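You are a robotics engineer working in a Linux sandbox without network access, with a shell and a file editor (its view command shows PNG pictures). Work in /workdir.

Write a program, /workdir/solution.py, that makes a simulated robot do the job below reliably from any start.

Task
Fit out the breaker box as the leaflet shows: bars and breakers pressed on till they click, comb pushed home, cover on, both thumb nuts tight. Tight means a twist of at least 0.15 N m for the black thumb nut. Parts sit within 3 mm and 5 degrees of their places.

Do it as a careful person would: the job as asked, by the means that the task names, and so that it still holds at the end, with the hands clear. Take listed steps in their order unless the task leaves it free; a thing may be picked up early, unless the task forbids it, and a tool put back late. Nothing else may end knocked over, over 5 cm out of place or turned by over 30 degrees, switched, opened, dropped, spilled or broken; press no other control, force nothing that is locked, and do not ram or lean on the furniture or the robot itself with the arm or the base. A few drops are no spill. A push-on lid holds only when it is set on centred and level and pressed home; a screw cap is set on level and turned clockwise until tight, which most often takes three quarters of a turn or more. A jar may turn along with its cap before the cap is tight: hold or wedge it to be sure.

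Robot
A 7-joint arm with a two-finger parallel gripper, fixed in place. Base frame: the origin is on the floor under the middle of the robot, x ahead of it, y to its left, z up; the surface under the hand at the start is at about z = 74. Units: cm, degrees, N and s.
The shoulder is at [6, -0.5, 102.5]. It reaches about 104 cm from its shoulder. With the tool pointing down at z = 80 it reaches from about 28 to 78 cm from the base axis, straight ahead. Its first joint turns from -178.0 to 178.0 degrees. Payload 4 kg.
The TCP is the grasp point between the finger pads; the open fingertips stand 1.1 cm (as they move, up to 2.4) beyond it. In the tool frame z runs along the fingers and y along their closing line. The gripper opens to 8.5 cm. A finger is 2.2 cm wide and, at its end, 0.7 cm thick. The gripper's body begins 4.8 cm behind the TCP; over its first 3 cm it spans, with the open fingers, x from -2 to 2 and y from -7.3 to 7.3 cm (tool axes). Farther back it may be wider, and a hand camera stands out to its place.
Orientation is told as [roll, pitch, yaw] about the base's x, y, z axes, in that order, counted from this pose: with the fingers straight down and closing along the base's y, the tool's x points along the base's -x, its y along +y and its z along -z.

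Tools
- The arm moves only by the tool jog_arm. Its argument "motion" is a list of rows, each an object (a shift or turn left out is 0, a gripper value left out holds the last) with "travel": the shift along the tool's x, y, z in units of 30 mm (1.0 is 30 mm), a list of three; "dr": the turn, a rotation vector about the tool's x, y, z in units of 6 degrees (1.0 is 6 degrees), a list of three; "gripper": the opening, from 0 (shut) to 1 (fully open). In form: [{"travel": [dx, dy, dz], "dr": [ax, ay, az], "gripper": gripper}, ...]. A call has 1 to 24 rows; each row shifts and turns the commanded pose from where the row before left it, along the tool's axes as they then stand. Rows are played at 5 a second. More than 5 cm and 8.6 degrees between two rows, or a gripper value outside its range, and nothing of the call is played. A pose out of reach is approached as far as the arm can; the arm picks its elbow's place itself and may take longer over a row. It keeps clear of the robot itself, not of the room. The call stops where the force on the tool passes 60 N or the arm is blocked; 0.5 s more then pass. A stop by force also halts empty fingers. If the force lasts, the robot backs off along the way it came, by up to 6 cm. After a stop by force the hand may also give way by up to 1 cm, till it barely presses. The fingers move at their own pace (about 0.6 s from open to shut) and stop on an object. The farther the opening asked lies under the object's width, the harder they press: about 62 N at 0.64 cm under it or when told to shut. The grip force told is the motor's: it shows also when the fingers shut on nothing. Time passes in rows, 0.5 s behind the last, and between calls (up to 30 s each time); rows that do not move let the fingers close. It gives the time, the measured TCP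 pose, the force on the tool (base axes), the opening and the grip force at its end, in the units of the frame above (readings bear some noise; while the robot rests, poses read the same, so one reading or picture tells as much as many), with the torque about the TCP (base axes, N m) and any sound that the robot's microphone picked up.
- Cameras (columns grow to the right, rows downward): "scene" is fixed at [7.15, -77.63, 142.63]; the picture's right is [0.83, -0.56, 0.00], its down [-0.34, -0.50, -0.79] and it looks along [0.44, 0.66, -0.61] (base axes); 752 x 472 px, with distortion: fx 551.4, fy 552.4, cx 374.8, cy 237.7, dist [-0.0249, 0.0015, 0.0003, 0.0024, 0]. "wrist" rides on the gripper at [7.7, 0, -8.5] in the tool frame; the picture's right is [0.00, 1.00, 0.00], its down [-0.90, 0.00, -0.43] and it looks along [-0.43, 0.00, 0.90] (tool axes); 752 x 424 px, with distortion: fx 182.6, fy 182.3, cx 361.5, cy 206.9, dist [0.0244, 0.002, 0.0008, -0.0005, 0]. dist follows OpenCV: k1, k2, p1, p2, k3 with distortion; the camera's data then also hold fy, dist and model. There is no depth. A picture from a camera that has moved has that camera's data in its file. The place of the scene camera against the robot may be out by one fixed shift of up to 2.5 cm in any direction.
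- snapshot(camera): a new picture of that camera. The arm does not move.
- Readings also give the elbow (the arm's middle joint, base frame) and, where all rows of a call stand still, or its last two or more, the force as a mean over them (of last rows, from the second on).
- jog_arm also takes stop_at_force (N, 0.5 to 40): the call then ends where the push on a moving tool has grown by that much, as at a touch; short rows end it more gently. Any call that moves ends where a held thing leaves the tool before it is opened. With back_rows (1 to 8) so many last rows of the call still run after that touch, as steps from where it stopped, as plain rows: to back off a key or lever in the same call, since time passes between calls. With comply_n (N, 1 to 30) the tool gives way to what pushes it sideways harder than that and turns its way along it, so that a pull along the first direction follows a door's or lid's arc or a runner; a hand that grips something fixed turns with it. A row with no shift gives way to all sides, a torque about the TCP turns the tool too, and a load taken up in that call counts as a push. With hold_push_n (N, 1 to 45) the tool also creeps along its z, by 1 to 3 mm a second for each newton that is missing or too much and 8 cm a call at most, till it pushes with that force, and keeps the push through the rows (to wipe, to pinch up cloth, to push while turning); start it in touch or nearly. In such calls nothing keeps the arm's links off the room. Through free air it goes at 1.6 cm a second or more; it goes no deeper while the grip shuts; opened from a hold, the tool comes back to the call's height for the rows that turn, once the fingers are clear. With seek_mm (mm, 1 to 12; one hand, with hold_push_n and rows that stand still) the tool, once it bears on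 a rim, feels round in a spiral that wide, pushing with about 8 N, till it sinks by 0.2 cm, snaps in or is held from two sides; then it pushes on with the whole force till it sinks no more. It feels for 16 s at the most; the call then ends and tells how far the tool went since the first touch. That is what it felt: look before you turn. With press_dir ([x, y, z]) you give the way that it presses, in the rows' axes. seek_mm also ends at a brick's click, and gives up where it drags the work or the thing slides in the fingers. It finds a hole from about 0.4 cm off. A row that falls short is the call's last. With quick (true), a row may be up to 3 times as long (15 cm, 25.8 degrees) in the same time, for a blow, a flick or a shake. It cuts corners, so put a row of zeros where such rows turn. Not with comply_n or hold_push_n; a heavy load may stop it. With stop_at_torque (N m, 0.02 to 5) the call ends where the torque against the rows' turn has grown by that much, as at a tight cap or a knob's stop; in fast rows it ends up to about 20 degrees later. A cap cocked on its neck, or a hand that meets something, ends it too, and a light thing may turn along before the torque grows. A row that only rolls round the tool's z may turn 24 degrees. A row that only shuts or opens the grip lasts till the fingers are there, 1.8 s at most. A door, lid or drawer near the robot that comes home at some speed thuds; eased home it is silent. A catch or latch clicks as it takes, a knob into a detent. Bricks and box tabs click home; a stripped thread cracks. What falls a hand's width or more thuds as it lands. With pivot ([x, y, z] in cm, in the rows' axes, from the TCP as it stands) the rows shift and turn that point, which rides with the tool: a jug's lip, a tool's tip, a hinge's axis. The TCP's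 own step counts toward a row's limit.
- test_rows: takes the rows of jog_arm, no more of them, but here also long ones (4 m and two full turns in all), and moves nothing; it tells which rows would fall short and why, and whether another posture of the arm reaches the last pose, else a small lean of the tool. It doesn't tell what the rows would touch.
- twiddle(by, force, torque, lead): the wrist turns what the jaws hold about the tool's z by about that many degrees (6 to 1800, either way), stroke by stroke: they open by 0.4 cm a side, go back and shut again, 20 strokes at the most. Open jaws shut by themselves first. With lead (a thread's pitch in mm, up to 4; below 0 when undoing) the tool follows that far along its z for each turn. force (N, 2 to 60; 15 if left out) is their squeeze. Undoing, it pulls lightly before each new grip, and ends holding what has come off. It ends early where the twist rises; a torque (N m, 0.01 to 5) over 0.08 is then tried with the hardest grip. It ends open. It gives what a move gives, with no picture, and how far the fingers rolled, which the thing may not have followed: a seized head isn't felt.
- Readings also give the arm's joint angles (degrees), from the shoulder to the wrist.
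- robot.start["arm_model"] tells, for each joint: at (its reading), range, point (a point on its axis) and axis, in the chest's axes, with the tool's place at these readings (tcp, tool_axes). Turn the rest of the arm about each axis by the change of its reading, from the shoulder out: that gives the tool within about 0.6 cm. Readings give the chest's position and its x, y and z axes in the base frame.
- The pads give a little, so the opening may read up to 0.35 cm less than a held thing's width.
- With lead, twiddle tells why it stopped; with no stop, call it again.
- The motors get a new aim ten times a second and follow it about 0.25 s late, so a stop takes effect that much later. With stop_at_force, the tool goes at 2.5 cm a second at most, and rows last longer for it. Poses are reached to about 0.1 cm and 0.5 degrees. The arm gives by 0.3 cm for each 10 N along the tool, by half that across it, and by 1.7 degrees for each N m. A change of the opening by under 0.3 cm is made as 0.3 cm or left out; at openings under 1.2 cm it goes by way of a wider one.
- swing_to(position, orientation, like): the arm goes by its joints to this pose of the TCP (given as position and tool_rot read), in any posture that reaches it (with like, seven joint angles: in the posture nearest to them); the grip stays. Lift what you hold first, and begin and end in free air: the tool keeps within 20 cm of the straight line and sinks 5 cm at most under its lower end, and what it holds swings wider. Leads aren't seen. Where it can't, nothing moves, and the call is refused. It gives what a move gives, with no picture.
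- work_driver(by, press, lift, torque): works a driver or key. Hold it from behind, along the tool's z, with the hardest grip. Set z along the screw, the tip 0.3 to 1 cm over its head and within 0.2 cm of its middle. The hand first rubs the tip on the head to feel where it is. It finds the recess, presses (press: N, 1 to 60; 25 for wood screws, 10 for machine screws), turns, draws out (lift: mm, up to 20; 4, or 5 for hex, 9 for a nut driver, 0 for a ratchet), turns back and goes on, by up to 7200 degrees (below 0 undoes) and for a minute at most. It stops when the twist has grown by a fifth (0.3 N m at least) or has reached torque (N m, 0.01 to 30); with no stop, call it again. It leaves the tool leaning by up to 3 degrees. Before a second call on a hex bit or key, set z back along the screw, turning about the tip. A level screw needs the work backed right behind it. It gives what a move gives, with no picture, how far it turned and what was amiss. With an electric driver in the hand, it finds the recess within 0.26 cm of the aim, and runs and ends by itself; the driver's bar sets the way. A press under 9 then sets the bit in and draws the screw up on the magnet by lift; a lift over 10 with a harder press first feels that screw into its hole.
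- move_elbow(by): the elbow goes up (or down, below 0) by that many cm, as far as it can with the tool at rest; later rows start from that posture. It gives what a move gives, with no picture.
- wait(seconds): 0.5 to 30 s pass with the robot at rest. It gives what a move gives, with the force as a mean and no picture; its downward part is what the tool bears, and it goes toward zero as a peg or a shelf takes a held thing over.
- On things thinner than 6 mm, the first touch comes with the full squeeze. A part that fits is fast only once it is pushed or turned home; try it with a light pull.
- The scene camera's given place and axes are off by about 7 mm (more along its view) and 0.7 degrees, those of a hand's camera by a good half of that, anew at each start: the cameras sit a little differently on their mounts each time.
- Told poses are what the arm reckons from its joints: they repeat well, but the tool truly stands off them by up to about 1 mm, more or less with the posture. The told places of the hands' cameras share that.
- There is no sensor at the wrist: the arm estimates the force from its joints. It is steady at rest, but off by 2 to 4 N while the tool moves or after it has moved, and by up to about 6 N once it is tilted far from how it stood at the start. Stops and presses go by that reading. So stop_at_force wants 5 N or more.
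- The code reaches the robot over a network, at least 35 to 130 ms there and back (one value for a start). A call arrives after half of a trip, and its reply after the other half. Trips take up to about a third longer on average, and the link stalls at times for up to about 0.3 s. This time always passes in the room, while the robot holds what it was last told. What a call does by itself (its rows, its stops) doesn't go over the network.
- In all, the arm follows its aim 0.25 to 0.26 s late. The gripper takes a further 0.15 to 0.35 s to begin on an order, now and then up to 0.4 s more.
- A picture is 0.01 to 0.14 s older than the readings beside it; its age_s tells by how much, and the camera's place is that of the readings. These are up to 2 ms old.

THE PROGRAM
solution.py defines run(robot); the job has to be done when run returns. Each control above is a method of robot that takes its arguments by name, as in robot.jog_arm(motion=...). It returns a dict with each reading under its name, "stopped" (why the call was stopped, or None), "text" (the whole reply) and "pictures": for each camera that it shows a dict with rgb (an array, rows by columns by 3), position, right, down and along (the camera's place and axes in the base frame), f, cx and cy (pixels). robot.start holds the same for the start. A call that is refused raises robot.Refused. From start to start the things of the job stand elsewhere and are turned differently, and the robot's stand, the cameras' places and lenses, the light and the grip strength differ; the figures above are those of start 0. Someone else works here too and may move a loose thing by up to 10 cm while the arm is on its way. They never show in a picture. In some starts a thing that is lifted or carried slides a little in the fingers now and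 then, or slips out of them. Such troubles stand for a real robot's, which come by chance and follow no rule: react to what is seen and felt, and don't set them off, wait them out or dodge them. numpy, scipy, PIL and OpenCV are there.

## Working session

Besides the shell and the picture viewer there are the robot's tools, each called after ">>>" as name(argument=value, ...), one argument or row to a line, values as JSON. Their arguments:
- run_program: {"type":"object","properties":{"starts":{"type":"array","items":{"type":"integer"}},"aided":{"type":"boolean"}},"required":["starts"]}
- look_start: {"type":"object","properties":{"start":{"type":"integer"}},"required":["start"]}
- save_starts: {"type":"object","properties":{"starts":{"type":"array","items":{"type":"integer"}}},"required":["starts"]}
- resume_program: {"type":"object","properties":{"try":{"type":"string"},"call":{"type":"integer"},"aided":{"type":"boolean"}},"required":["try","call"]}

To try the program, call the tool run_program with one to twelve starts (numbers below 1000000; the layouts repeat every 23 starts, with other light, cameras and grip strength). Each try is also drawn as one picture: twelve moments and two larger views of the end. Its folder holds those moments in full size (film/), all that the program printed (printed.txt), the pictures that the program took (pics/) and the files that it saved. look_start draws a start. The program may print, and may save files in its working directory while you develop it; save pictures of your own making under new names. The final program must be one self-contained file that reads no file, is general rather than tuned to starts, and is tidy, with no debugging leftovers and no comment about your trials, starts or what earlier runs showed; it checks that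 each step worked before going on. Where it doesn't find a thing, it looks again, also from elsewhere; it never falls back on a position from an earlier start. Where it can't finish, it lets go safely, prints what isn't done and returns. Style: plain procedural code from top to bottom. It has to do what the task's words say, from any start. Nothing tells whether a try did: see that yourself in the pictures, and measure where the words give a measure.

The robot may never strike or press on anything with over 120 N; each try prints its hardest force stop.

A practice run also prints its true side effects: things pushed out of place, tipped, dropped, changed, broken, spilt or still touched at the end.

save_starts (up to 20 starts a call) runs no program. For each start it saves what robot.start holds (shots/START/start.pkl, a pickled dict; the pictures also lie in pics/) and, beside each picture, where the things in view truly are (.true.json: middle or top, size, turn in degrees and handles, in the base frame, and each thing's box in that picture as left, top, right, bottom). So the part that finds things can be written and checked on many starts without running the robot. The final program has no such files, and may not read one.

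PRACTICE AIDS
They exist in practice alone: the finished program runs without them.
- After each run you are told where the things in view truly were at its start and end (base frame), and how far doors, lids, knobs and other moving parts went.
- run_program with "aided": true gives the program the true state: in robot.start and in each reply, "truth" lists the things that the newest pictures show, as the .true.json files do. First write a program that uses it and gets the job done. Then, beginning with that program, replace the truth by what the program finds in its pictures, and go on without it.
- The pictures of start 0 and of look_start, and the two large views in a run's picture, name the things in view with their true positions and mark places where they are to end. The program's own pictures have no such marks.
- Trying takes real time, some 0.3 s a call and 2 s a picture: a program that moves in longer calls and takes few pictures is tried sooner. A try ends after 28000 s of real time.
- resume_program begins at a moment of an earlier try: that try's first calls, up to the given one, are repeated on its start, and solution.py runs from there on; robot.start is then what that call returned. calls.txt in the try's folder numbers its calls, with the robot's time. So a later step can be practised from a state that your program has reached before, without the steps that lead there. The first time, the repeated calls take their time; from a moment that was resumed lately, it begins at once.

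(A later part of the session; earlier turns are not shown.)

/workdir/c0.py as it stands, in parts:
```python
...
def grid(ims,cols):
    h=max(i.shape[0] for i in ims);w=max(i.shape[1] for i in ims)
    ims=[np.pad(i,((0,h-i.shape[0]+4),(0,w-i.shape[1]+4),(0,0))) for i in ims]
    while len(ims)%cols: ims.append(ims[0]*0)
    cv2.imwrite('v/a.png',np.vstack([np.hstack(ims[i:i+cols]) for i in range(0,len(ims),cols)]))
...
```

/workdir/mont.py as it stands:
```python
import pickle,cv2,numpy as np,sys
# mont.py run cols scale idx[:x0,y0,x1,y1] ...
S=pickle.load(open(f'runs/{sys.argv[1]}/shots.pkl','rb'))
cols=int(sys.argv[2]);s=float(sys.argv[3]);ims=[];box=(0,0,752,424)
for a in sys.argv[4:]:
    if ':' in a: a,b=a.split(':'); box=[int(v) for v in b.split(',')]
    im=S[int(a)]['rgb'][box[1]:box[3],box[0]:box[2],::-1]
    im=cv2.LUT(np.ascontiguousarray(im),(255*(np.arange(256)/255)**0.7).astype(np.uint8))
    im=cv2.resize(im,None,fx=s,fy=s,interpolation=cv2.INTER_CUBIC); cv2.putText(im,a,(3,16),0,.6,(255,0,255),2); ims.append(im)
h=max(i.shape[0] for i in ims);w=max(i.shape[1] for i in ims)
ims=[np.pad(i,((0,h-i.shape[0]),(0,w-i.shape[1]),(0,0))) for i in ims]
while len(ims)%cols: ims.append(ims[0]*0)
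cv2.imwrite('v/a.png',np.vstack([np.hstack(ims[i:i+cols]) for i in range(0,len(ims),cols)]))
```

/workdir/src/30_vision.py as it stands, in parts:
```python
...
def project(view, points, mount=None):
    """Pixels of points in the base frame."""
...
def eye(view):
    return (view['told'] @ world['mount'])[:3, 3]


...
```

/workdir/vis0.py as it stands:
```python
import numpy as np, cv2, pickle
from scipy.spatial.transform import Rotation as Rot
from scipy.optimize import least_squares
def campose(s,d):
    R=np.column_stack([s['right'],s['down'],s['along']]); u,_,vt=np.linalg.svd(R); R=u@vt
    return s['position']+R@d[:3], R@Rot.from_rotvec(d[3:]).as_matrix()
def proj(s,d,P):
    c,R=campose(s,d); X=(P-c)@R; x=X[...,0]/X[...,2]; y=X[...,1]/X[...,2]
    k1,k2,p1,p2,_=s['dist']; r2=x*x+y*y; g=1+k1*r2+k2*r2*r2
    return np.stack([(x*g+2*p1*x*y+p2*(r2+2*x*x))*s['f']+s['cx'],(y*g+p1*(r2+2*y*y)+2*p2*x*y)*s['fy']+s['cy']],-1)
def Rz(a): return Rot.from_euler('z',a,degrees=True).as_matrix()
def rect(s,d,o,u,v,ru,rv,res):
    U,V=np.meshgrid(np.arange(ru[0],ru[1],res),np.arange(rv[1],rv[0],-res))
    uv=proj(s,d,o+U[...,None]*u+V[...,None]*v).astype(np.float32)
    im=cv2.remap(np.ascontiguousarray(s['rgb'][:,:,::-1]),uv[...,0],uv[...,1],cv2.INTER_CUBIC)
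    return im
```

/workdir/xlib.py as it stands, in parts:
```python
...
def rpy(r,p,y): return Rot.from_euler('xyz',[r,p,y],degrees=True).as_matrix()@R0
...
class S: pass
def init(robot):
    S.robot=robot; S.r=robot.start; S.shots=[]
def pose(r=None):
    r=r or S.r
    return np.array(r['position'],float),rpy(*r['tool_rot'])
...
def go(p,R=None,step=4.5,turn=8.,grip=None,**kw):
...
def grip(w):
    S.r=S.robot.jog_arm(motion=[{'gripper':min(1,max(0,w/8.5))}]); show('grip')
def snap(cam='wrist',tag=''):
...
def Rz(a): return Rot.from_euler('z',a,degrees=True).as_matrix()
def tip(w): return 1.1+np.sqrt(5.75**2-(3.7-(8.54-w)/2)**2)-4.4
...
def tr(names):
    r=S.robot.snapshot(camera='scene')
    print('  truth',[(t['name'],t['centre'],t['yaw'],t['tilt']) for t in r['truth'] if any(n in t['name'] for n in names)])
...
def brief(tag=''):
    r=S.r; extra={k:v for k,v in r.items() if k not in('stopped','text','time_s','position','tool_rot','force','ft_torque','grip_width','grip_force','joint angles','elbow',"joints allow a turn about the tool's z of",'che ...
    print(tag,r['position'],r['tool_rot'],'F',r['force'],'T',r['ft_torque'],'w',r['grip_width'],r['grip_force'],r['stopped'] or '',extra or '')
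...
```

View /workdir/v/a.png

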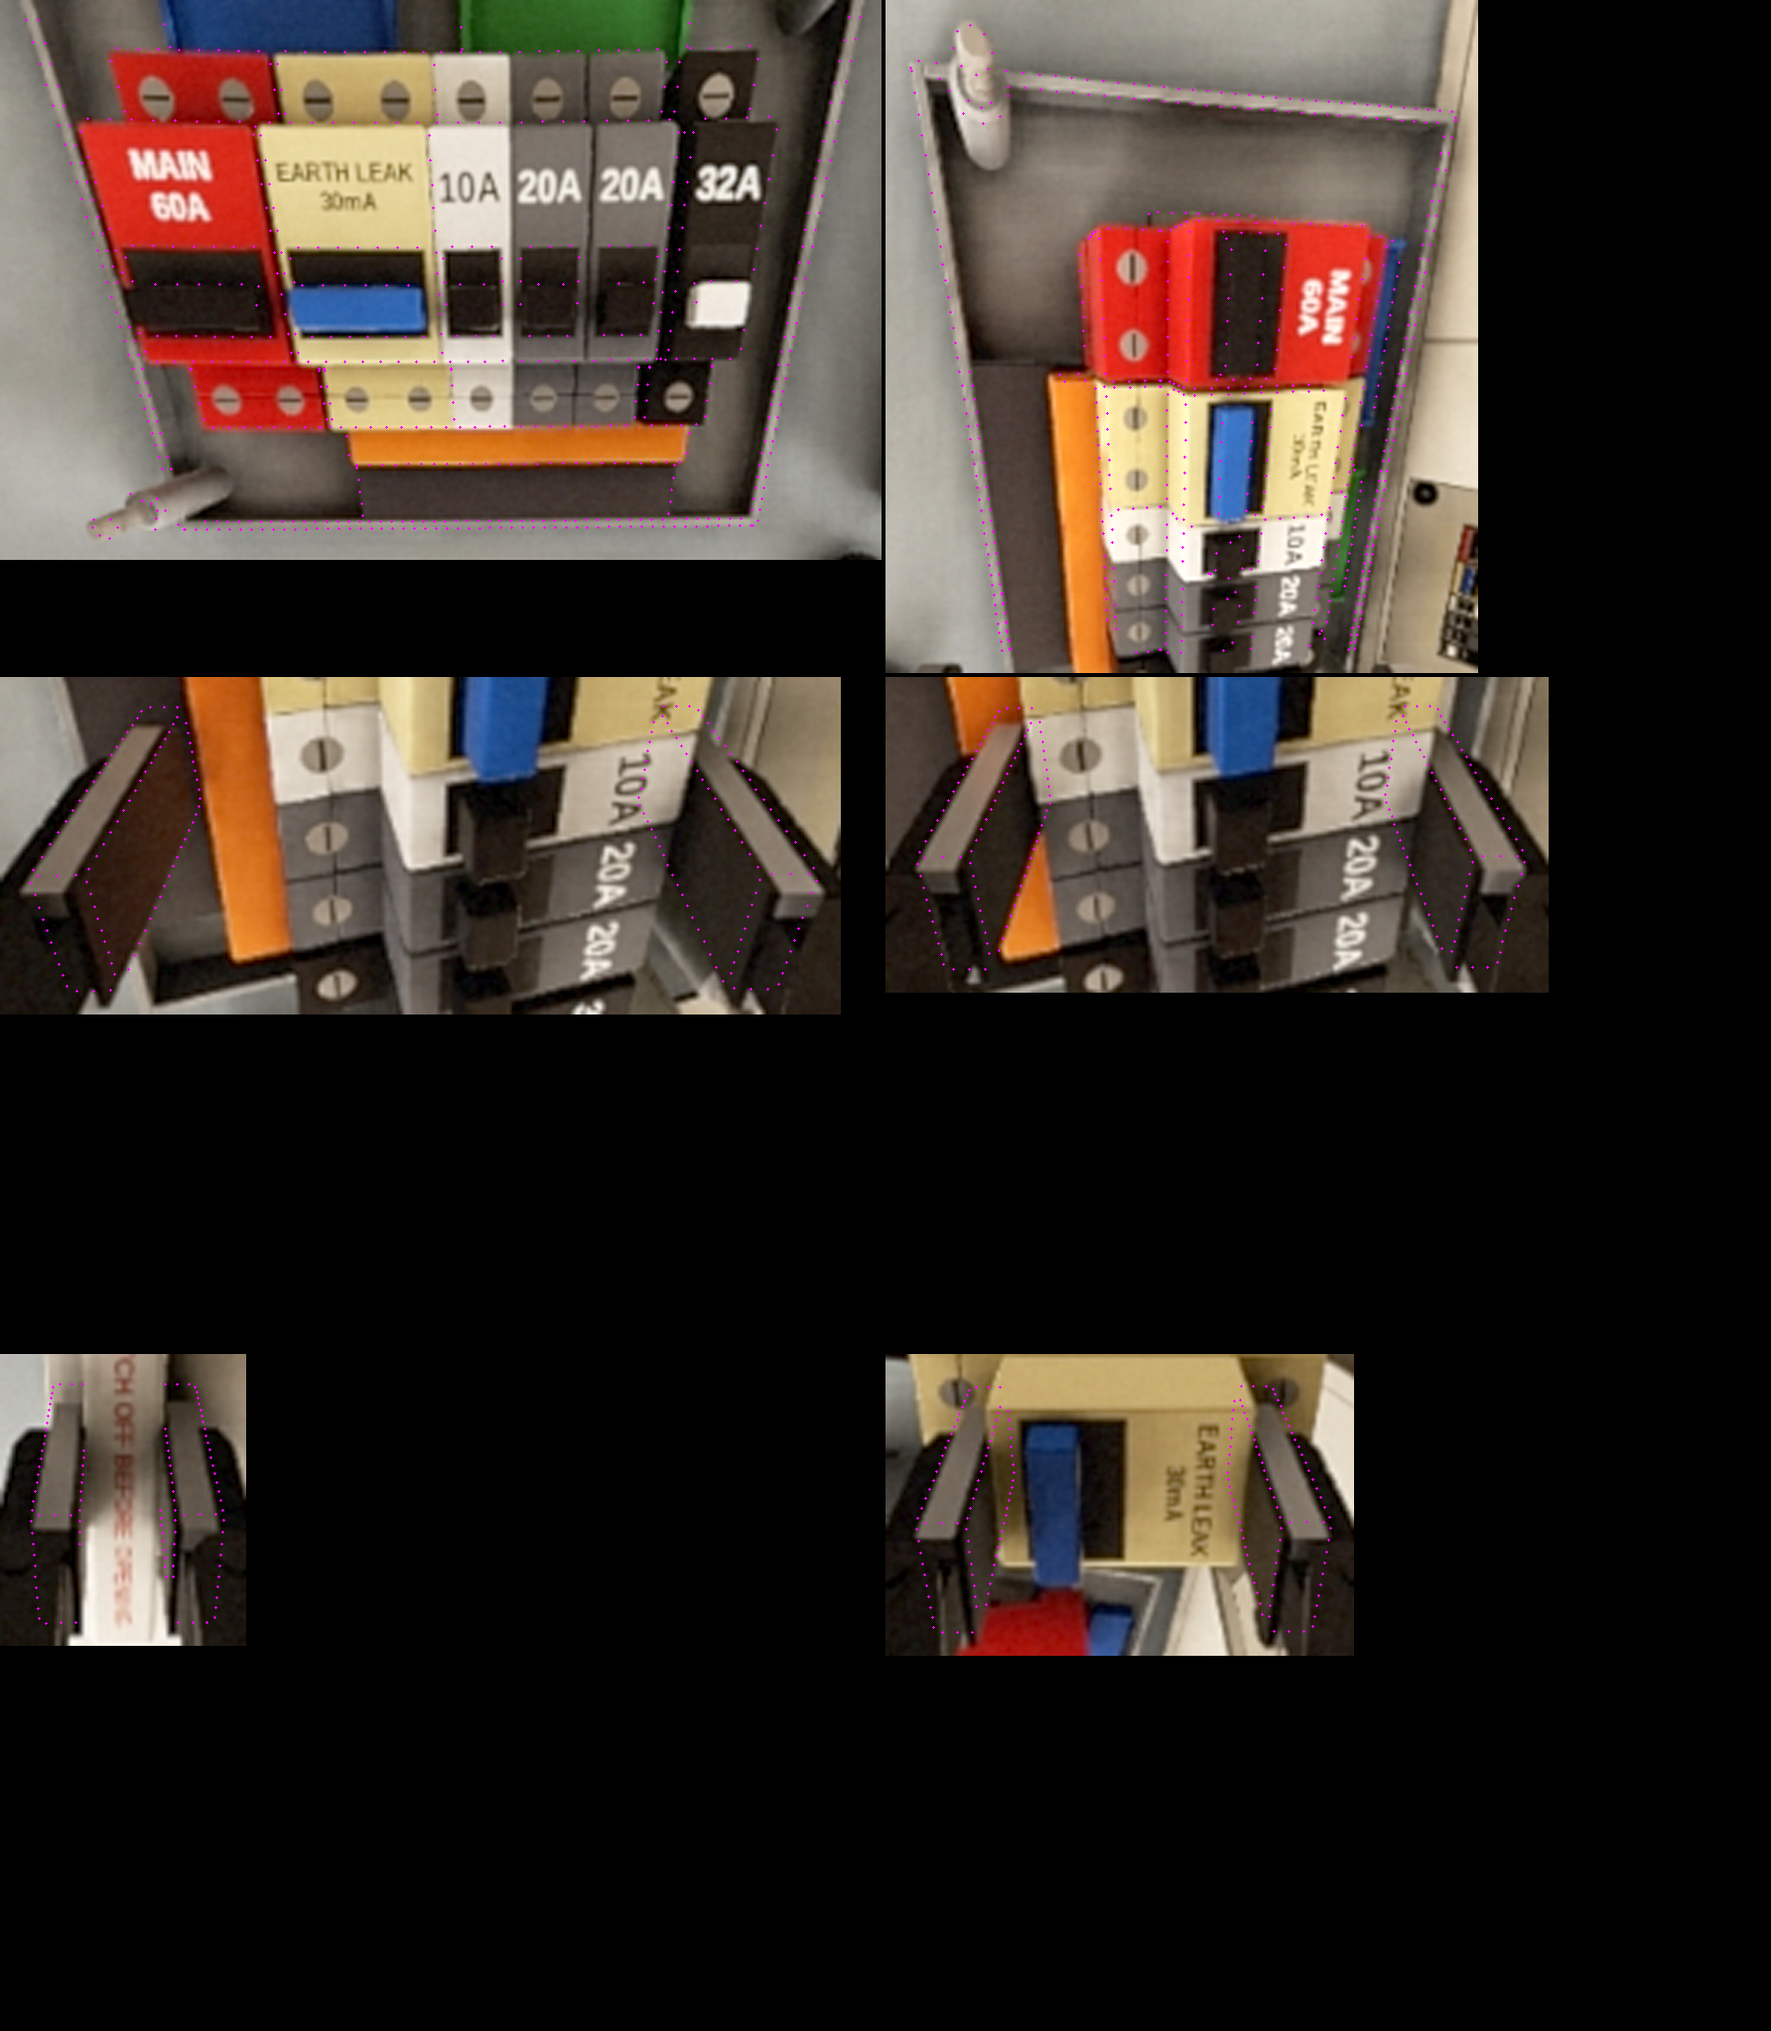

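```bash
cd /workdir; cat > body.py <<'E'
def run(robot):
    init(robot); brief('start')
    B=np.array([58.95,-17.87,74]);RB=Rz(-93.3); W=lambda v:B+RB@np.array(v,float)
    def rel(tag):
        r=S.r; p=RB.T@(np.array(r['position'])-B); print(tag,p.round(2),(RB.T@np.array(r['force'])).round(0),r['tool_rot'],r.get('heard',''),(r['stopped'] or '')[:30])
    R=RB@rpy(0,0,-90)
    go(W([1.8,-6,16]),R,grip=0); t=tip(0)-.06
    go(W([1.8,-5.6,3.6+t+.5])); go(W([1.8,-5.6,3.6+t-.6]),step=.15,stop_at_force=6); rel('touch')
    p,_=pose(); go(p+[0,0,-.3]); rel('press')
    for k in range(5):
        S.r=robot.jog_arm(motion=[{'travel':(R.T@RB@[0,-.2/3,0]).tolist()}]); rel('drag')
    go(W([1.8,-7.6,10]),R); tr(['comb','base'])
    grip(4); t=tip(4)-.06
    go(W([1.8,-8.0,2.9+t]),R); go(W([1.8,-6.2,2.9+t]),step=.2,stop_at_force=6); rel('side')
    for k in range(14):
        S.r=robot.jog_arm(motion=[{'travel':(R.T@RB@[0,.22/3,-.1/3]).tolist()}]); rel('push')
        if S.r['stopped'] or 'heard' in S.r: break
    go(W([1.8,-7.6,5.2]),R); go(W([1.8,-7.6,12]),R); tr(['comb','base'])
E
cat xlib.py body.py > solution.py
```

```text
(no output)
```

>>> resume_program(
  try="008_start0",
  call=363,
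  aided=true,
)

```text
start 0: the program ran to its end; ended at 380 s after 31 calls; force stops 0; side effects: none; picture: runs/011_start0/film.png
truly, at the start (base frame, cm): breaker box base middle [57.6, -17.8, 77.8], turned -94.0 degrees; orange comb busbar middle [49.7, 29.7, 74.8], turned -12.0 degrees; breaker box cover middle [58.5, -45.0, 76.7], turned -90.0 degrees; red main switch middle [62.0, 2.4, 77.5], turned -86.0 degrees; earth leakage unit middle [61.7, 9.8, 77.5], turned -82.0 degrees; white breaker middle [49.8, 12.1, 77.5], turned -96.0 degrees; grey breaker middle [54.5, -3.2, 77.5], turned -84.0 degrees; grey breaker middle [51.7, 22.1, 77.5], turned -92.0 degrees; black breaker middle [50.9, 5.8, 77.5], turned -90.0 degrees; blue neutral bar middle [62.5, 33.3, 74.7], turned 179.0 degrees; green earth bar middle [60.8, 22.9, 74.7], turned -112.0 degrees; black thumb nut middle [45.4, -26.1, 74.7], turned 73.0 degrees; black thumb nut middle [47.2, -33.2, 74.7], turned 113.0 degrees; leaflet middle [77.6, 31.0, 87.3], turned 90.0 degrees
truly, at the end (base frame, cm): breaker box base middle [60.9, -18.0, 77.8], turned -92.0 degrees; orange comb busbar middle [56.6, -19.7, 76.8], turned -92.0 degrees; breaker box cover middle [58.5, -45.0, 76.7], turned -90.0 degrees; red main switch middle [61.1, -12.5, 78.3], turned -92.0 degrees; earth leakage unit middle [61.0, -16.2, 78.3], turned -92.0 degrees; white breaker middle [60.9, -18.8, 78.3], turned -92.0 degrees; grey breaker middle [60.8, -20.6, 78.3], turned -92.0 degrees; grey breaker middle [60.8, -22.4, 78.3], turned -92.0 degrees; black breaker middle [60.7, -24.5, 78.3], turned -92.0 degrees; blue neutral bar middle [62.5, 33.3, 74.7], turned 179.0 degrees; green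 earth bar middle [60.8, 22.9, 74.7], turned -112.0 degrees; black thumb nut middle [45.4, -26.1, 74.7], turned 73.0 degrees; black thumb nut middle [47.2, -33.2, 74.7], turned 113.0 degrees; leaflet middle [78.7, -14.1, 87.3], turned -92.0 degrees
7], [44.16, 10.59, 36.02], [52.98, 16.45, 35.73], [52.98, 16.47, 18.99]], 'axis': [[0.0, 0.0, 1.0], [0.0353, 0.9994, 0.0], [-0.5108, 0.018, -0.8595], [-0.5155, 0.7937, 0.323], [-0.8333, -0.5522, 0.0268], [-0.5524, 0.8336, 0.0001], [-0.0004, -0.0004, 1.0]], 'slides': [False, False, False, False, False, False, False], 'tcp': [52.98, 16.48, 4.78], 'tool_axes': [[-1.0, -0.0014, -0.0004], [-0.0014, 1.0, 0.0004], [0.0004, 0.0004, -1.0]]}}
go t 357.6 p [53.25, -19.35, 79.94] r [0.3, -0.1, 176.7] F [-1.7, -0.6, 1.3] g 0.0 41.1 q [-9.2, 44.3, 21.4, 92.4, -20.0, 47.1, 35.4] stop stopped in row 7: the force on the tool changed by as much as was asked; the commanded pose now lies on the row's line, as far along as the tool got [] {}
touch [ 1.81 -5.61  5.94] [ 1. -2.  1.] [0.3, -0.1, 176.7]  stopped in row 7: the force on
press [ 1.81 -5.6   5.94] [ 0. -3.  6.] [0.3, 0.0, 176.7]  
drag [ 1.81 -5.63  5.94] [1. 1. 5.] [0.3, 0.3, 176.7]  
drag [ 1.8  -5.76  5.93] [1. 2. 5.] [0.4, 0.3, 176.7]  
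drag [ 1.81 -5.97  5.91] [0. 2. 5.] [0.3, 0.3, 176.8]  
drag [ 1.81 -6.21  5.94] [1. 1. 4.] [0.3, 0.3, 176.8]  
drag [ 1.8  -6.37  5.95] [1. 2. 4.] [0.4, 0.3, 176.7]  
  truth [('breaker box base', [59.0, -17.9, 77.8], -93.0, 0), ('orange comb busbar', [53.8, -19.4, 76.8], -93.0, 0)]
grip t 364.4 p [51.05, -19.21, 83.71] r [-0.4, -0.1, 176.7] F [-0.6, 1.3, 0.2] g 3.99 0.1 q [-9.5, 38.8, 22.0, 95.0, -18.3, 50.0, 35.8] stop None [] {}
side [ 1.82 -6.4   5.07] [ 0. -4.  0.] [0.0, -0.5, 176.8]  
push [ 1.83 -6.39  5.05] [ 0. -8.  5.] [0.0, -0.7, 176.8]  
push [ 1.84 -6.33  4.97] [ -0. -12.   7.] [-0.1, -0.9, 176.8]  
push [ 1.85 -6.32  4.95] [ -1. -16.   9.] [-0.2, -1.2, 176.8]  
push [ 1.86 -6.31  4.92] [ -1. -20.  12.] [-0.3, -1.5, 176.8]  
push [ 1.86 -6.3   4.92] [ -1. -23.  13.] [-0.3, -1.6, 176.7]  
push [ 1.92 -6.3   4.84] [ -2. -27.  16.] [-0.3, -1.8, 176.8]  
push [ 1.92 -5.59  4.73] [  1. -16.   9.] [-0.3, -1.3, 177.1]  
push [ 1.92 -5.53  4.56] [ -0. -21.  12.] [-0.4, -1.4, 177.1]  
push [ 1.92 -5.53  4.47] [ -1. -25.  14.] [-0.5, -1.6, 177.1]  
push [ 1.92 -5.52  4.44] [ -0. -30.  16.] [-0.6, -1.8, 177.1]  
push [ 1.94 -4.43  4.25] [ -0. -16.   8.] [-0.4, -1.1, 177.2]  
push [ 1.94 -4.42  4.25] [ -2. -20.  12.] [-0.2, -1.1, 177.1]  
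push [ 1.94 -4.4   4.25] [ -2. -24.  15.] [-0.2, -1.3, 177.2]  
push [ 1.95 -4.4   4.25] [ -2. -27.  18.] [-0.3, -1.4, 177.2]  
  truth [('breaker box base', [60.9, -18.0, 77.8], -92.0, 0), ('orange comb busbar', [56.6, -19.7, 76.8], -92.0, 0)]
```

```bash
cd /workdir; cat > body.py <<'E'
def run(robot):
    init(robot)
    B=np.array([58.95,-17.87,74]);RB=Rz(-93.3); W=lambda v:B+RB@np.array(v,float)
    def rel(tag):
        r=S.r; p=RB.T@(np.array(r['position'])-B); print(tag,p.round(2),(RB.T@np.array(r['force'])).round(0),r['tool_rot'],r.get('heard',''),(r['stopped'] or '')[:60])
    R=RB@rpy(0,0,-90)
    go(W([1.8,-8,14]),R,grip=.5); t=tip(4.25)-.06
    go(W([1.8,-8.4,2.6+t]),R); tr(['comb','base','leaf'])
    S.r=robot.jog_arm(motion=[{'travel':(R.T@RB@[0,2/3,0]).tolist()}]*2+[{'travel':(R.T@RB@[0,-1,0]).tolist()}]); rel('blow'); tr(['comb','base','leaf'])
    go(W([1.8,-6.4,2.6+t]),R)
    for k in range(10):
        S.r=robot.jog_arm(motion=[{'travel':(R.T@RB@[0,.2/3,0]).tolist()}]*4); rel('push')
        if S.r['stopped'] or 'heard' in S.r: break
    go(W([1.8,-7.6,5.2]),R); go(W([1.8,-7.6,12]),R); tr(['comb','base','leaf'])
E
cat xlib.py body.py > solution.py
```

```text
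(no output)
```

>>> resume_program(
  try="008_start0",
  call=363,
  aided=true,
)

```text
start 0: the program ran to its end; ended at 375 s after 19 calls; force stops 0; side effects: none; picture: runs/012_start0/film.png
truly, at the start (base frame, cm): breaker box base middle [57.6, -17.8, 77.8], turned -94.0 degrees; orange comb busbar middle [49.7, 29.7, 74.8], turned -12.0 degrees; breaker box cover middle [58.5, -45.0, 76.7], turned -90.0 degrees; red main switch middle [62.0, 2.4, 77.5], turned -86.0 degrees; earth leakage unit middle [61.7, 9.8, 77.5], turned -82.0 degrees; white breaker middle [49.8, 12.1, 77.5], turned -96.0 degrees; grey breaker middle [54.5, -3.2, 77.5], turned -84.0 degrees; grey breaker middle [51.7, 22.1, 77.5], turned -92.0 degrees; black breaker middle [50.9, 5.8, 77.5], turned -90.0 degrees; blue neutral bar middle [62.5, 33.3, 74.7], turned 179.0 degrees; green earth bar middle [60.8, 22.9, 74.7], turned -112.0 degrees; black thumb nut middle [45.4, -26.1, 74.7], turned 73.0 degrees; black thumb nut middle [47.2, -33.2, 74.7], turned 113.0 degrees; leaflet middle [77.6, 31.0, 87.3], turned 90.0 degrees
truly, at the end (base frame, cm): breaker box base middle [66.0, -18.4, 77.8], turned -93.0 degrees; orange comb busbar middle [61.6, -20.0, 76.8], turned -93.0 degrees; breaker box cover middle [58.5, -45.0, 76.7], turned -90.0 degrees; red main switch middle [66.2, -12.8, 78.3], turned -93.0 degrees; earth leakage unit middle [66.1, -16.5, 78.3], turned -93.0 degrees; white breaker middle [65.9, -19.2, 78.3], turned -93.0 degrees; grey breaker middle [65.9, -20.9, 78.3], turned -92.0 degrees; grey breaker middle [65.8, -22.7, 78.3], turned -92.0 degrees; black breaker middle [65.7, -24.8, 78.3], turned -93.0 degrees; blue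 neutral bar middle [62.5, 33.3, 74.7], turned 179.0 degrees; green earth bar middle [60.8, 22.9, 74.7], turned -112.0 degrees; black thumb nut middle [45.4, -26.1, 74.7], turned 73.0 degrees; black thumb nut middle [47.2, -33.2, 74.7], turned 113.0 degrees; leaflet middle [83.8, -14.5, 87.3], turned -93.0 degrees
  truth [('breaker box base', [59.0, -17.9, 77.8], -93.0, 0), ('orange comb busbar', [54.6, -19.5, 76.8], -93.0, 0), ('leaflet', [77.4, -14.0, 87.3], -90.0, 0)]
blow [ 1.79 -7.35  4.79] [-0.  0. -1.] [0.0, 0.0, 176.7]  
  truth [('breaker box base', [59.0, -17.9, 77.8], -93.0, 0), ('orange comb busbar', [54.6, -19.5, 76.8], -93.0, 0), ('leaflet', [77.4, -14.0, 87.3], -90.0, 0)]
push [ 1.8  -6.35  4.72] [ -1. -12.   4.] [-0.2, -0.8, 176.8]  
push [ 1.86 -5.59  4.74] [ -1. -15.   4.] [-0.1, -1.0, 177.0]  
push [ 1.93 -4.92  4.73] [ -0. -18.   5.] [-0.2, -1.1, 177.2]  
push [ 1.94 -4.05  4.71] [ -0. -16.   6.] [-0.2, -1.0, 177.1]  
push [ 1.95 -3.35  4.72] [  1. -18.   6.] [-0.2, -1.1, 177.2]  
push [ 1.95 -2.53  4.7 ] [  1. -16.   5.] [-0.2, -1.1, 177.1]  
push [ 1.93 -1.64  4.69] [  2. -16.   4.] [-0.2, -1.0, 177.1]  
push [ 1.93 -0.89  4.71] [ -0. -17.   5.] [-0.2, -1.1, 177.2]  
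push [ 1.95 -0.09  4.67] [  1. -19.   6.] [-0.2, -1.1, 177.1]  
push [1.96 0.67 4.7 ] [ -2. -18.   6.] [-0.2, -1.1, 177.1]  
  truth [('breaker box base', [66.0, -18.4, 77.8], -93.0, 0), ('orange comb busbar', [61.6, -20.0, 76.8], -93.0, 0), ('leaflet', [83.8, -14.5, 87.3], -93.0, 0)]
```

```bash
cd /workdir; cat > body.py <<'E'
def run(robot):
    init(robot)
    B=np.array([58.95,-17.87,74]);RB=Rz(-93.3); W=lambda v:B+RB@np.array(v,float)
    def rel(tag):
        r=S.r; p=RB.T@(np.array(r['position'])-B); print(tag,p.round(2),(RB.T@np.array(r['force'])).round(0),r['tool_rot'],r.get('heard',''),(r['stopped'] or '')[:160])
    R=RB@rpy(0,0,-90)
    go(W([1.8,-8,14]),R,grip=.5); t=tip(4.25)-.06
    for v,o in((2.5,2.0),(4,2.5),(5,3.5)):
        b=[x for x in robot.snapshot(camera='scene')['truth'] if 'base' in x['name']][0]
        B=np.array([b['centre'][0]-.05,b['centre'][1],74]); RB=Rz(b['yaw']); R=RB@rpy(0,0,-90)
        go(W([1.8,-6.35+o-2*v,2.6+t]),R)
        S.r=robot.jog_arm(motion=[{'travel':(R.T@RB@[0,v/3*.999,0]).tolist()}]*2+[{}]*2); rel('blow'); tr(['comb','base','white'])
        go(W([1.8,-7.6,2.6+t]),R)
    go(W([1.8,-7.6,12]),R,grip=0)
    b=[x for x in robot.snapshot(camera='scene')['truth'] if 'base' in x['name']][0]
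    B=np.array([b['centre'][0]-.05,b['centre'][1],74]); RB=Rz(b['yaw']); R=RB@rpy(0,0,-90); t=tip(0)-.06
    go(W([1.8,-5.6,3.6+t+.5]),R); go(W([1.8,-5.6,3.6+t-.6]),step=.15,stop_at_force=6); rel('touch')
    p,_=pose(); go(p+[0,0,-.3]); rel('press')
    for k in range(4):
        S.r=robot.jog_arm(motion=[{'travel':(R.T@RB@[0,-.2/3,0]).tolist()}]); rel('drag')
    go(W([1.8,-7.6,10]),R); tr(['comb','base'])
E
cat xlib.py body.py > solution.py
```

```text
(no output)
```

>>> resume_program(
  try="008_start0",
  call=363,
  aided=true,
)

```text
start 0: the program ran to its end; ended at 376 s after 27 calls; force stops 0; side effects: none; picture: runs/013_start0/film.png
truly, at the start (base frame, cm): breaker box base middle [57.6, -17.8, 77.8], turned -94.0 degrees; orange comb busbar middle [49.7, 29.7, 74.8], turned -12.0 degrees; breaker box cover middle [58.5, -45.0, 76.7], turned -90.0 degrees; red main switch middle [62.0, 2.4, 77.5], turned -86.0 degrees; earth leakage unit middle [61.7, 9.8, 77.5], turned -82.0 degrees; white breaker middle [49.8, 12.1, 77.5], turned -96.0 degrees; grey breaker middle [54.5, -3.2, 77.5], turned -84.0 degrees; grey breaker middle [51.7, 22.1, 77.5], turned -92.0 degrees; black breaker middle [50.9, 5.8, 77.5], turned -90.0 degrees; blue neutral bar middle [62.5, 33.3, 74.7], turned 179.0 degrees; green earth bar middle [60.8, 22.9, 74.7], turned -112.0 degrees; black thumb nut middle [45.4, -26.1, 74.7], turned 73.0 degrees; black thumb nut middle [47.2, -33.2, 74.7], turned 113.0 degrees; leaflet middle [77.6, 31.0, 87.3], turned 90.0 degrees
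truly, at the end (base frame, cm): breaker box base middle [64.8, -18.4, 77.8], turned -92.0 degrees; orange comb busbar middle [59.8, -20.1, 76.8], turned -92.0 degrees; breaker box cover middle [58.5, -45.0, 76.7], turned -90.0 degrees; red main switch middle [65.0, -12.9, 78.3], turned -92.0 degrees; earth leakage unit middle [64.9, -16.6, 78.3], turned -92.0 degrees; white breaker middle [64.8, -19.2, 78.3], turned -92.0 degrees; grey breaker middle [64.7, -21.0, 78.3], turned -92.0 degrees; grey breaker middle [64.7, -22.8, 78.3], turned -92.0 degrees; black breaker middle [64.6, -24.9, 78.3], turned -92.0 degrees; blue neutral bar middle [62.5, 33.3, 74.7], turned 179.0 degrees; green earth bar middle [60.8, 22.9, 74.7], turned -112.0 degrees; black thumb nut middle [45.4, -26.1, 74.7], turned 73.0 degrees; black thumb nut middle [47.2, -33.2, 74.7], turned 113.0 degrees; leaflet middle [82.6, -14.5, 87.3], turned -92.0 degrees; leaflet middle [77.6, -59.0, 87.3], turned 90.0 degrees
blow [ 1.82 -5.01  4.87] [  0. -14.   3.] [0.0, -0.9, 177.6]  
  truth [('breaker box base', [60.3, -17.9, 77.8], -92.0, 0), ('orange comb busbar', [56.0, -19.6, 76.8], -92.0, 0), ('white breaker', [60.3, -18.8, 78.3], -92.0, 0)]
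blow [ 1.92 -4.64  4.8 ] [ -0. -17.   6.] [-0.5, -1.0, 178.1]  
  truth [('breaker box base', [62.0, -18.1, 77.8], -92.0, 0), ('orange comb busbar', [57.7, -19.9, 76.8], -92.0, 0), ('white breaker', [62.0, -18.9, 78.3], -92.0, 0)]
blow [ 1.82 -3.54  4.81] [ -1. -14.   6.] [-0.5, -0.9, 178.2]  
  truth [('breaker box base', [64.8, -18.4, 77.8], -92.0, 0), ('orange comb busbar', [60.5, -20.1, 76.8], -92.0, 0), ('white breaker', [64.8, -19.2, 78.3], -92.0, 0)]
go t 370.7 p [59.11, -19.98, 79.94] r [0.1, 0.2, 178.2] F [-0.5, 0.0, 0.1] g 0.0 38.1 q [-9.5, 49.9, 20.8, 79.3, -19.5, 54.2, 33.1] stop stopped in row 8: the force on the tool changed by as much as was asked; the commanded pose now lies on the row's line, as far along as the tool got [] {}
touch [ 1.78 -5.58  5.94] [ 0. -0.  0.] [0.1, 0.2, 178.2]  stopped in row 8: the force on the tool changed by as much as was asked; the commanded pose now lies on the row's line, as far along as the tool got
press [ 1.79 -5.58  5.93] [-0. -2.  5.] [0.1, 0.3, 178.2]  
drag [ 1.79 -5.62  5.93] [0. 1. 4.] [0.1, 0.6, 178.2]  
drag [ 1.79 -5.8   5.91] [0. 1. 4.] [0.1, 0.5, 178.2]  
drag [ 1.79 -6.02  5.92] [0. 2. 4.] [0.1, 0.5, 178.2]  
drag [ 1.77 -6.2   5.94] [-0.  3.  5.] [0.1, 0.5, 178.2]  
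  truth [('breaker box base', [64.8, -18.4, 77.8], -92.0, 0), ('orange comb busbar', [59.8, -20.1, 76.8], -92.0, 0)]
```

```bash
cd /workdir; cat > body.py <<'E'
def run(robot):
    init(robot)
    B=np.array([58.95,-17.87,74]);RB=Rz(-93.3); W=lambda v:B+RB@np.array(v,float)
    cam=np.array([7.7,0,-8.5])
    R=RB@rpy(0,0,-90)
    go(W([1.8,-12,14]),R,grip=0)
    for y in(-4.3,-4.05):
        go(W([1.8,y,11.6])-R@cam,R); snap(tag='top')
    go(W([1.8,-12,16]),R)
    R=RB@rpy(0,0,0)
    go(W([2,-4,22]),R); 
    R=RB@rpy(0,0,180); 
    go(W([-2,-4,22]),RB@rpy(0,0,-90)); go(W([-2,-4.1,22]),R)
    go(W([-8.5,-4.1,15.0])-R@cam,R); snap(tag='left')
    go(W([-2,-4.1,22]),R)
    go(W([-2,-4,22]),RB@rpy(0,0,-90)); R=RB@rpy(0,0,0); go(W([2,-4,22]),R)
    go(W([11.5,-4.1,17])-R@cam,R); snap(tag='right')
    go(W([7.3,-4.1,17])-R@cam,R); snap(tag='right')
E
cat xlib.py body.py > solution.py; python - <<'E'
from xlib import *
RB=Rz(-93.3)
for a in(-90,0,180): print(a,RB.T@(RB@rpy(0,0,a))@np.array([7.7,0,-8.5]))
E
```

```text
-90 [-1.71912776e-15  7.70000000e+00  8.50000000e+00]
0 [-7.70000000e+00  1.22193712e-17  8.50000000e+00]
180 [ 7.70000000e+00 -9.73950066e-16  8.50000000e+00]
```

```bash
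cd /workdir; cat > body.py <<'E'
def run(robot):
    init(robot)
    B=np.array([58.95,-17.87,74]);RB=Rz(-93.3); W=lambda v:B+RB@np.array(v,float)
    cam=np.array([7.7,0,-8.5])
    R=RB@rpy(0,0,-90)
    go(W([1.8,-12,14]),R,grip=0)
    for x,y in((1.8,-4.4),(1.8,-4.1),(7.5,-4.1),(-3.5,-4.1)):
        go(W([x,y,11.6])-R@cam,R); snap(tag='top')
    go(W([1.8,-12,16]),R)
E
cat xlib.py body.py > solution.py
```

```text
(no output)
```

>>> resume_program(
  try="008_start0",
  call=363,
)

```text
start 0: the program ran to its end; ended at 362 s after 10 calls; force stops 0; side effects: none; picture: runs/014_start0/film.png
truly, at the start (base frame, cm): breaker box base middle [57.6, -17.8, 77.8], turned -94.0 degrees; orange comb busbar middle [49.7, 29.7, 74.8], turned -12.0 degrees; breaker box cover middle [58.5, -45.0, 76.7], turned -90.0 degrees; red main switch middle [62.0, 2.4, 77.5], turned -86.0 degrees; earth leakage unit middle [61.7, 9.8, 77.5], turned -82.0 degrees; white breaker middle [49.8, 12.1, 77.5], turned -96.0 degrees; grey breaker middle [54.5, -3.2, 77.5], turned -84.0 degrees; grey breaker middle [51.7, 22.1, 77.5], turned -92.0 degrees; black breaker middle [50.9, 5.8, 77.5], turned -90.0 degrees; blue neutral bar middle [62.5, 33.3, 74.7], turned 179.0 degrees; green earth bar middle [60.8, 22.9, 74.7], turned -112.0 degrees; black thumb nut middle [45.4, -26.1, 74.7], turned 73.0 degrees; black thumb nut middle [47.2, -33.2, 74.7], turned 113.0 degrees; leaflet middle [77.6, 31.0, 87.3], turned 90.0 degrees
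truly, at the end (base frame, cm): breaker box base middle [59.0, -17.9, 77.8], turned -93.0 degrees; orange comb busbar middle [54.6, -19.5, 76.8], turned -93.0 degrees; breaker box cover middle [58.5, -45.0, 76.7], turned -90.0 degrees; red main switch middle [59.3, -12.3, 78.3], turned -93.0 degrees; earth leakage unit middle [59.1, -16.0, 78.3], turned -93.0 degrees; white breaker middle [58.9, -18.7, 78.3], turned -93.0 degrees; grey breaker middle [58.8, -20.5, 78.3], turned -93.0 degrees; grey breaker middle [58.7, -22.3, 78.3], turned -93.0 degrees; black breaker middle [58.6, -24.3, 78.3], turned -93.0 degrees; blue neutral bar middle [62.5, 33.3, 74.7], turned 179.0 degrees; green earth bar middle [60.8, 22.9, 74.7], turned -112.0 degrees; black thumb nut middle [45.2, -26.5, 74.7], turned 70.0 degrees; black thumb nut middle [47.2, -33.2, 74.7], turned 113.0 degrees; leaflet middle [77.4, -14.0, 87.3], turned -90.0 degrees
```

```bash
cd /workdir; python mont.py 014_start0 2 1.7 0:180,40,560,200 1 2 3
```

```text
(no output)
```

View /workdir/v/a.png

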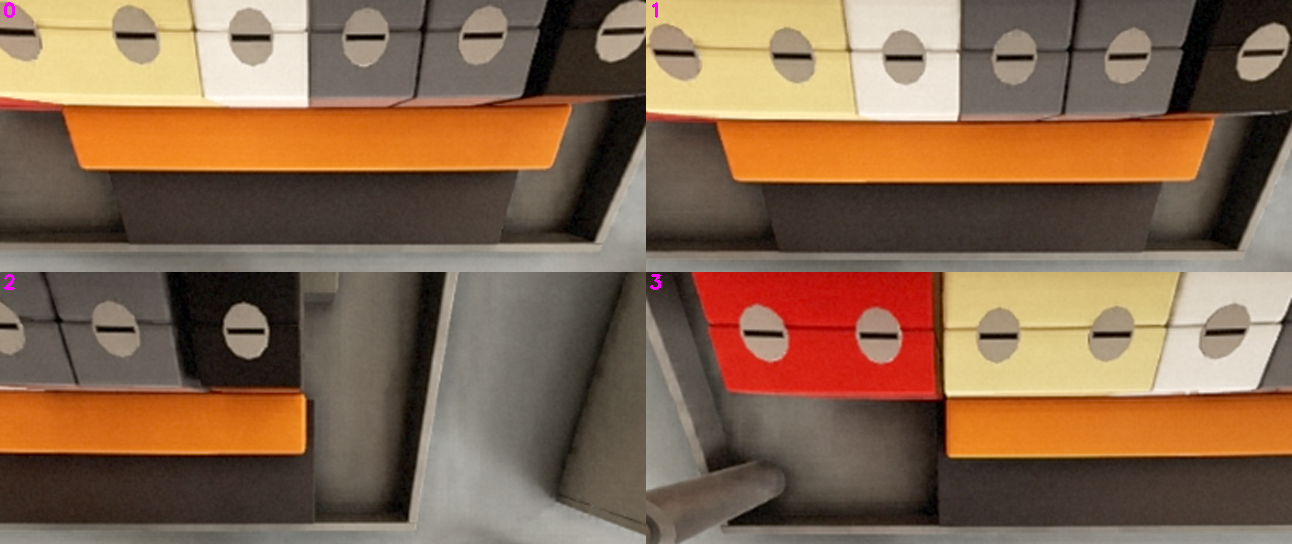

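```bash
cd /workdir
python - <<'E'
import pickle,cv2,numpy as np
ims=[]
for s in range(23):
    d=pickle.load(open(f'shots/{s}/start.pkl','rb'))
    im=cv2.resize(d['pictures']['scene']['rgb'][:,:,::-1],(330,207),interpolation=cv2.INTER_AREA); cv2.putText(im,str(s),(3,16),0,.6,(255,0,255),2); ims.append(im)
ims+= [ims[0]*0]*2
cv2.imwrite('v/a.png',np.vstack([np.hstack(ims[i:i+5]) for i in range(0,25,5)]))
E
```

```text
(no output)
```

View /workdir/v/a.png

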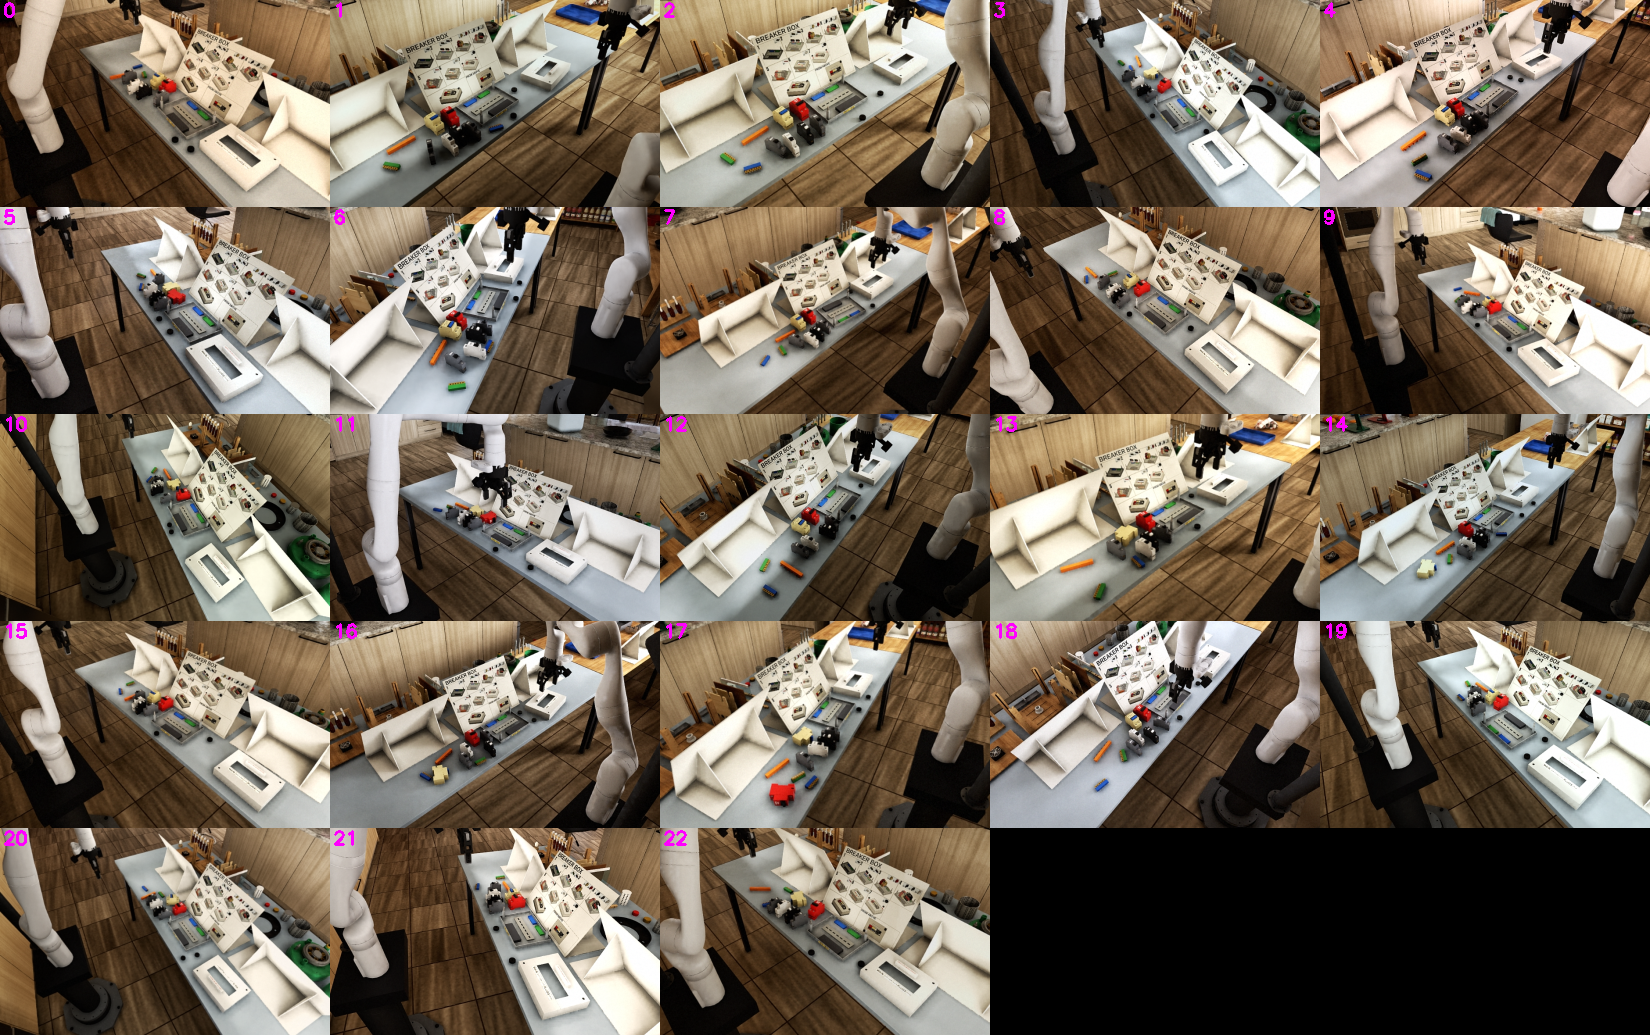

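```bash
cd /workdir; cat > t.py <<'E'
from gfit import *
from c0 import grid
def best(p,n,half=4,s=3):
    p=np.array(p,float); c=[]
    for i,v in enumerate(V):
        uv=project(v,p); d=np.linalg.norm(eye(v)-p)
        if 30<uv[0]<720 and 20<uv[1]<230: c.append((d,i,uv))
    out=[]
    for d,i,uv in sorted(c,key=lambda a:a[0])[:n]:
        r=int(half*183/d*1.3); x,y=uv.astype(int); im=np.pad(V[i]['rgb'],((r,r),(r,r),(0,0)))[y:y+2*r,x:x+2*r,::-1]
        im=cv2.LUT(np.ascontiguousarray(im),(255*(np.arange(256)/255)**0.7).astype(np.uint8))
        im=cv2.resize(im,(330,330),interpolation=cv2.INTER_CUBIC); cv2.putText(im,str(i),(3,16),0,.6,(255,0,255),2); out.append(im)
    return out
grid(best([64,-13.7,75.5],4,4)+best([62.4,33.3,74.7],4,3.3)+best([60.7,22.9,74.7],2,3.3)+best([45.3,-26.1,74.7],2,2),4)
E
python t.py
```

```text
(no output)
```

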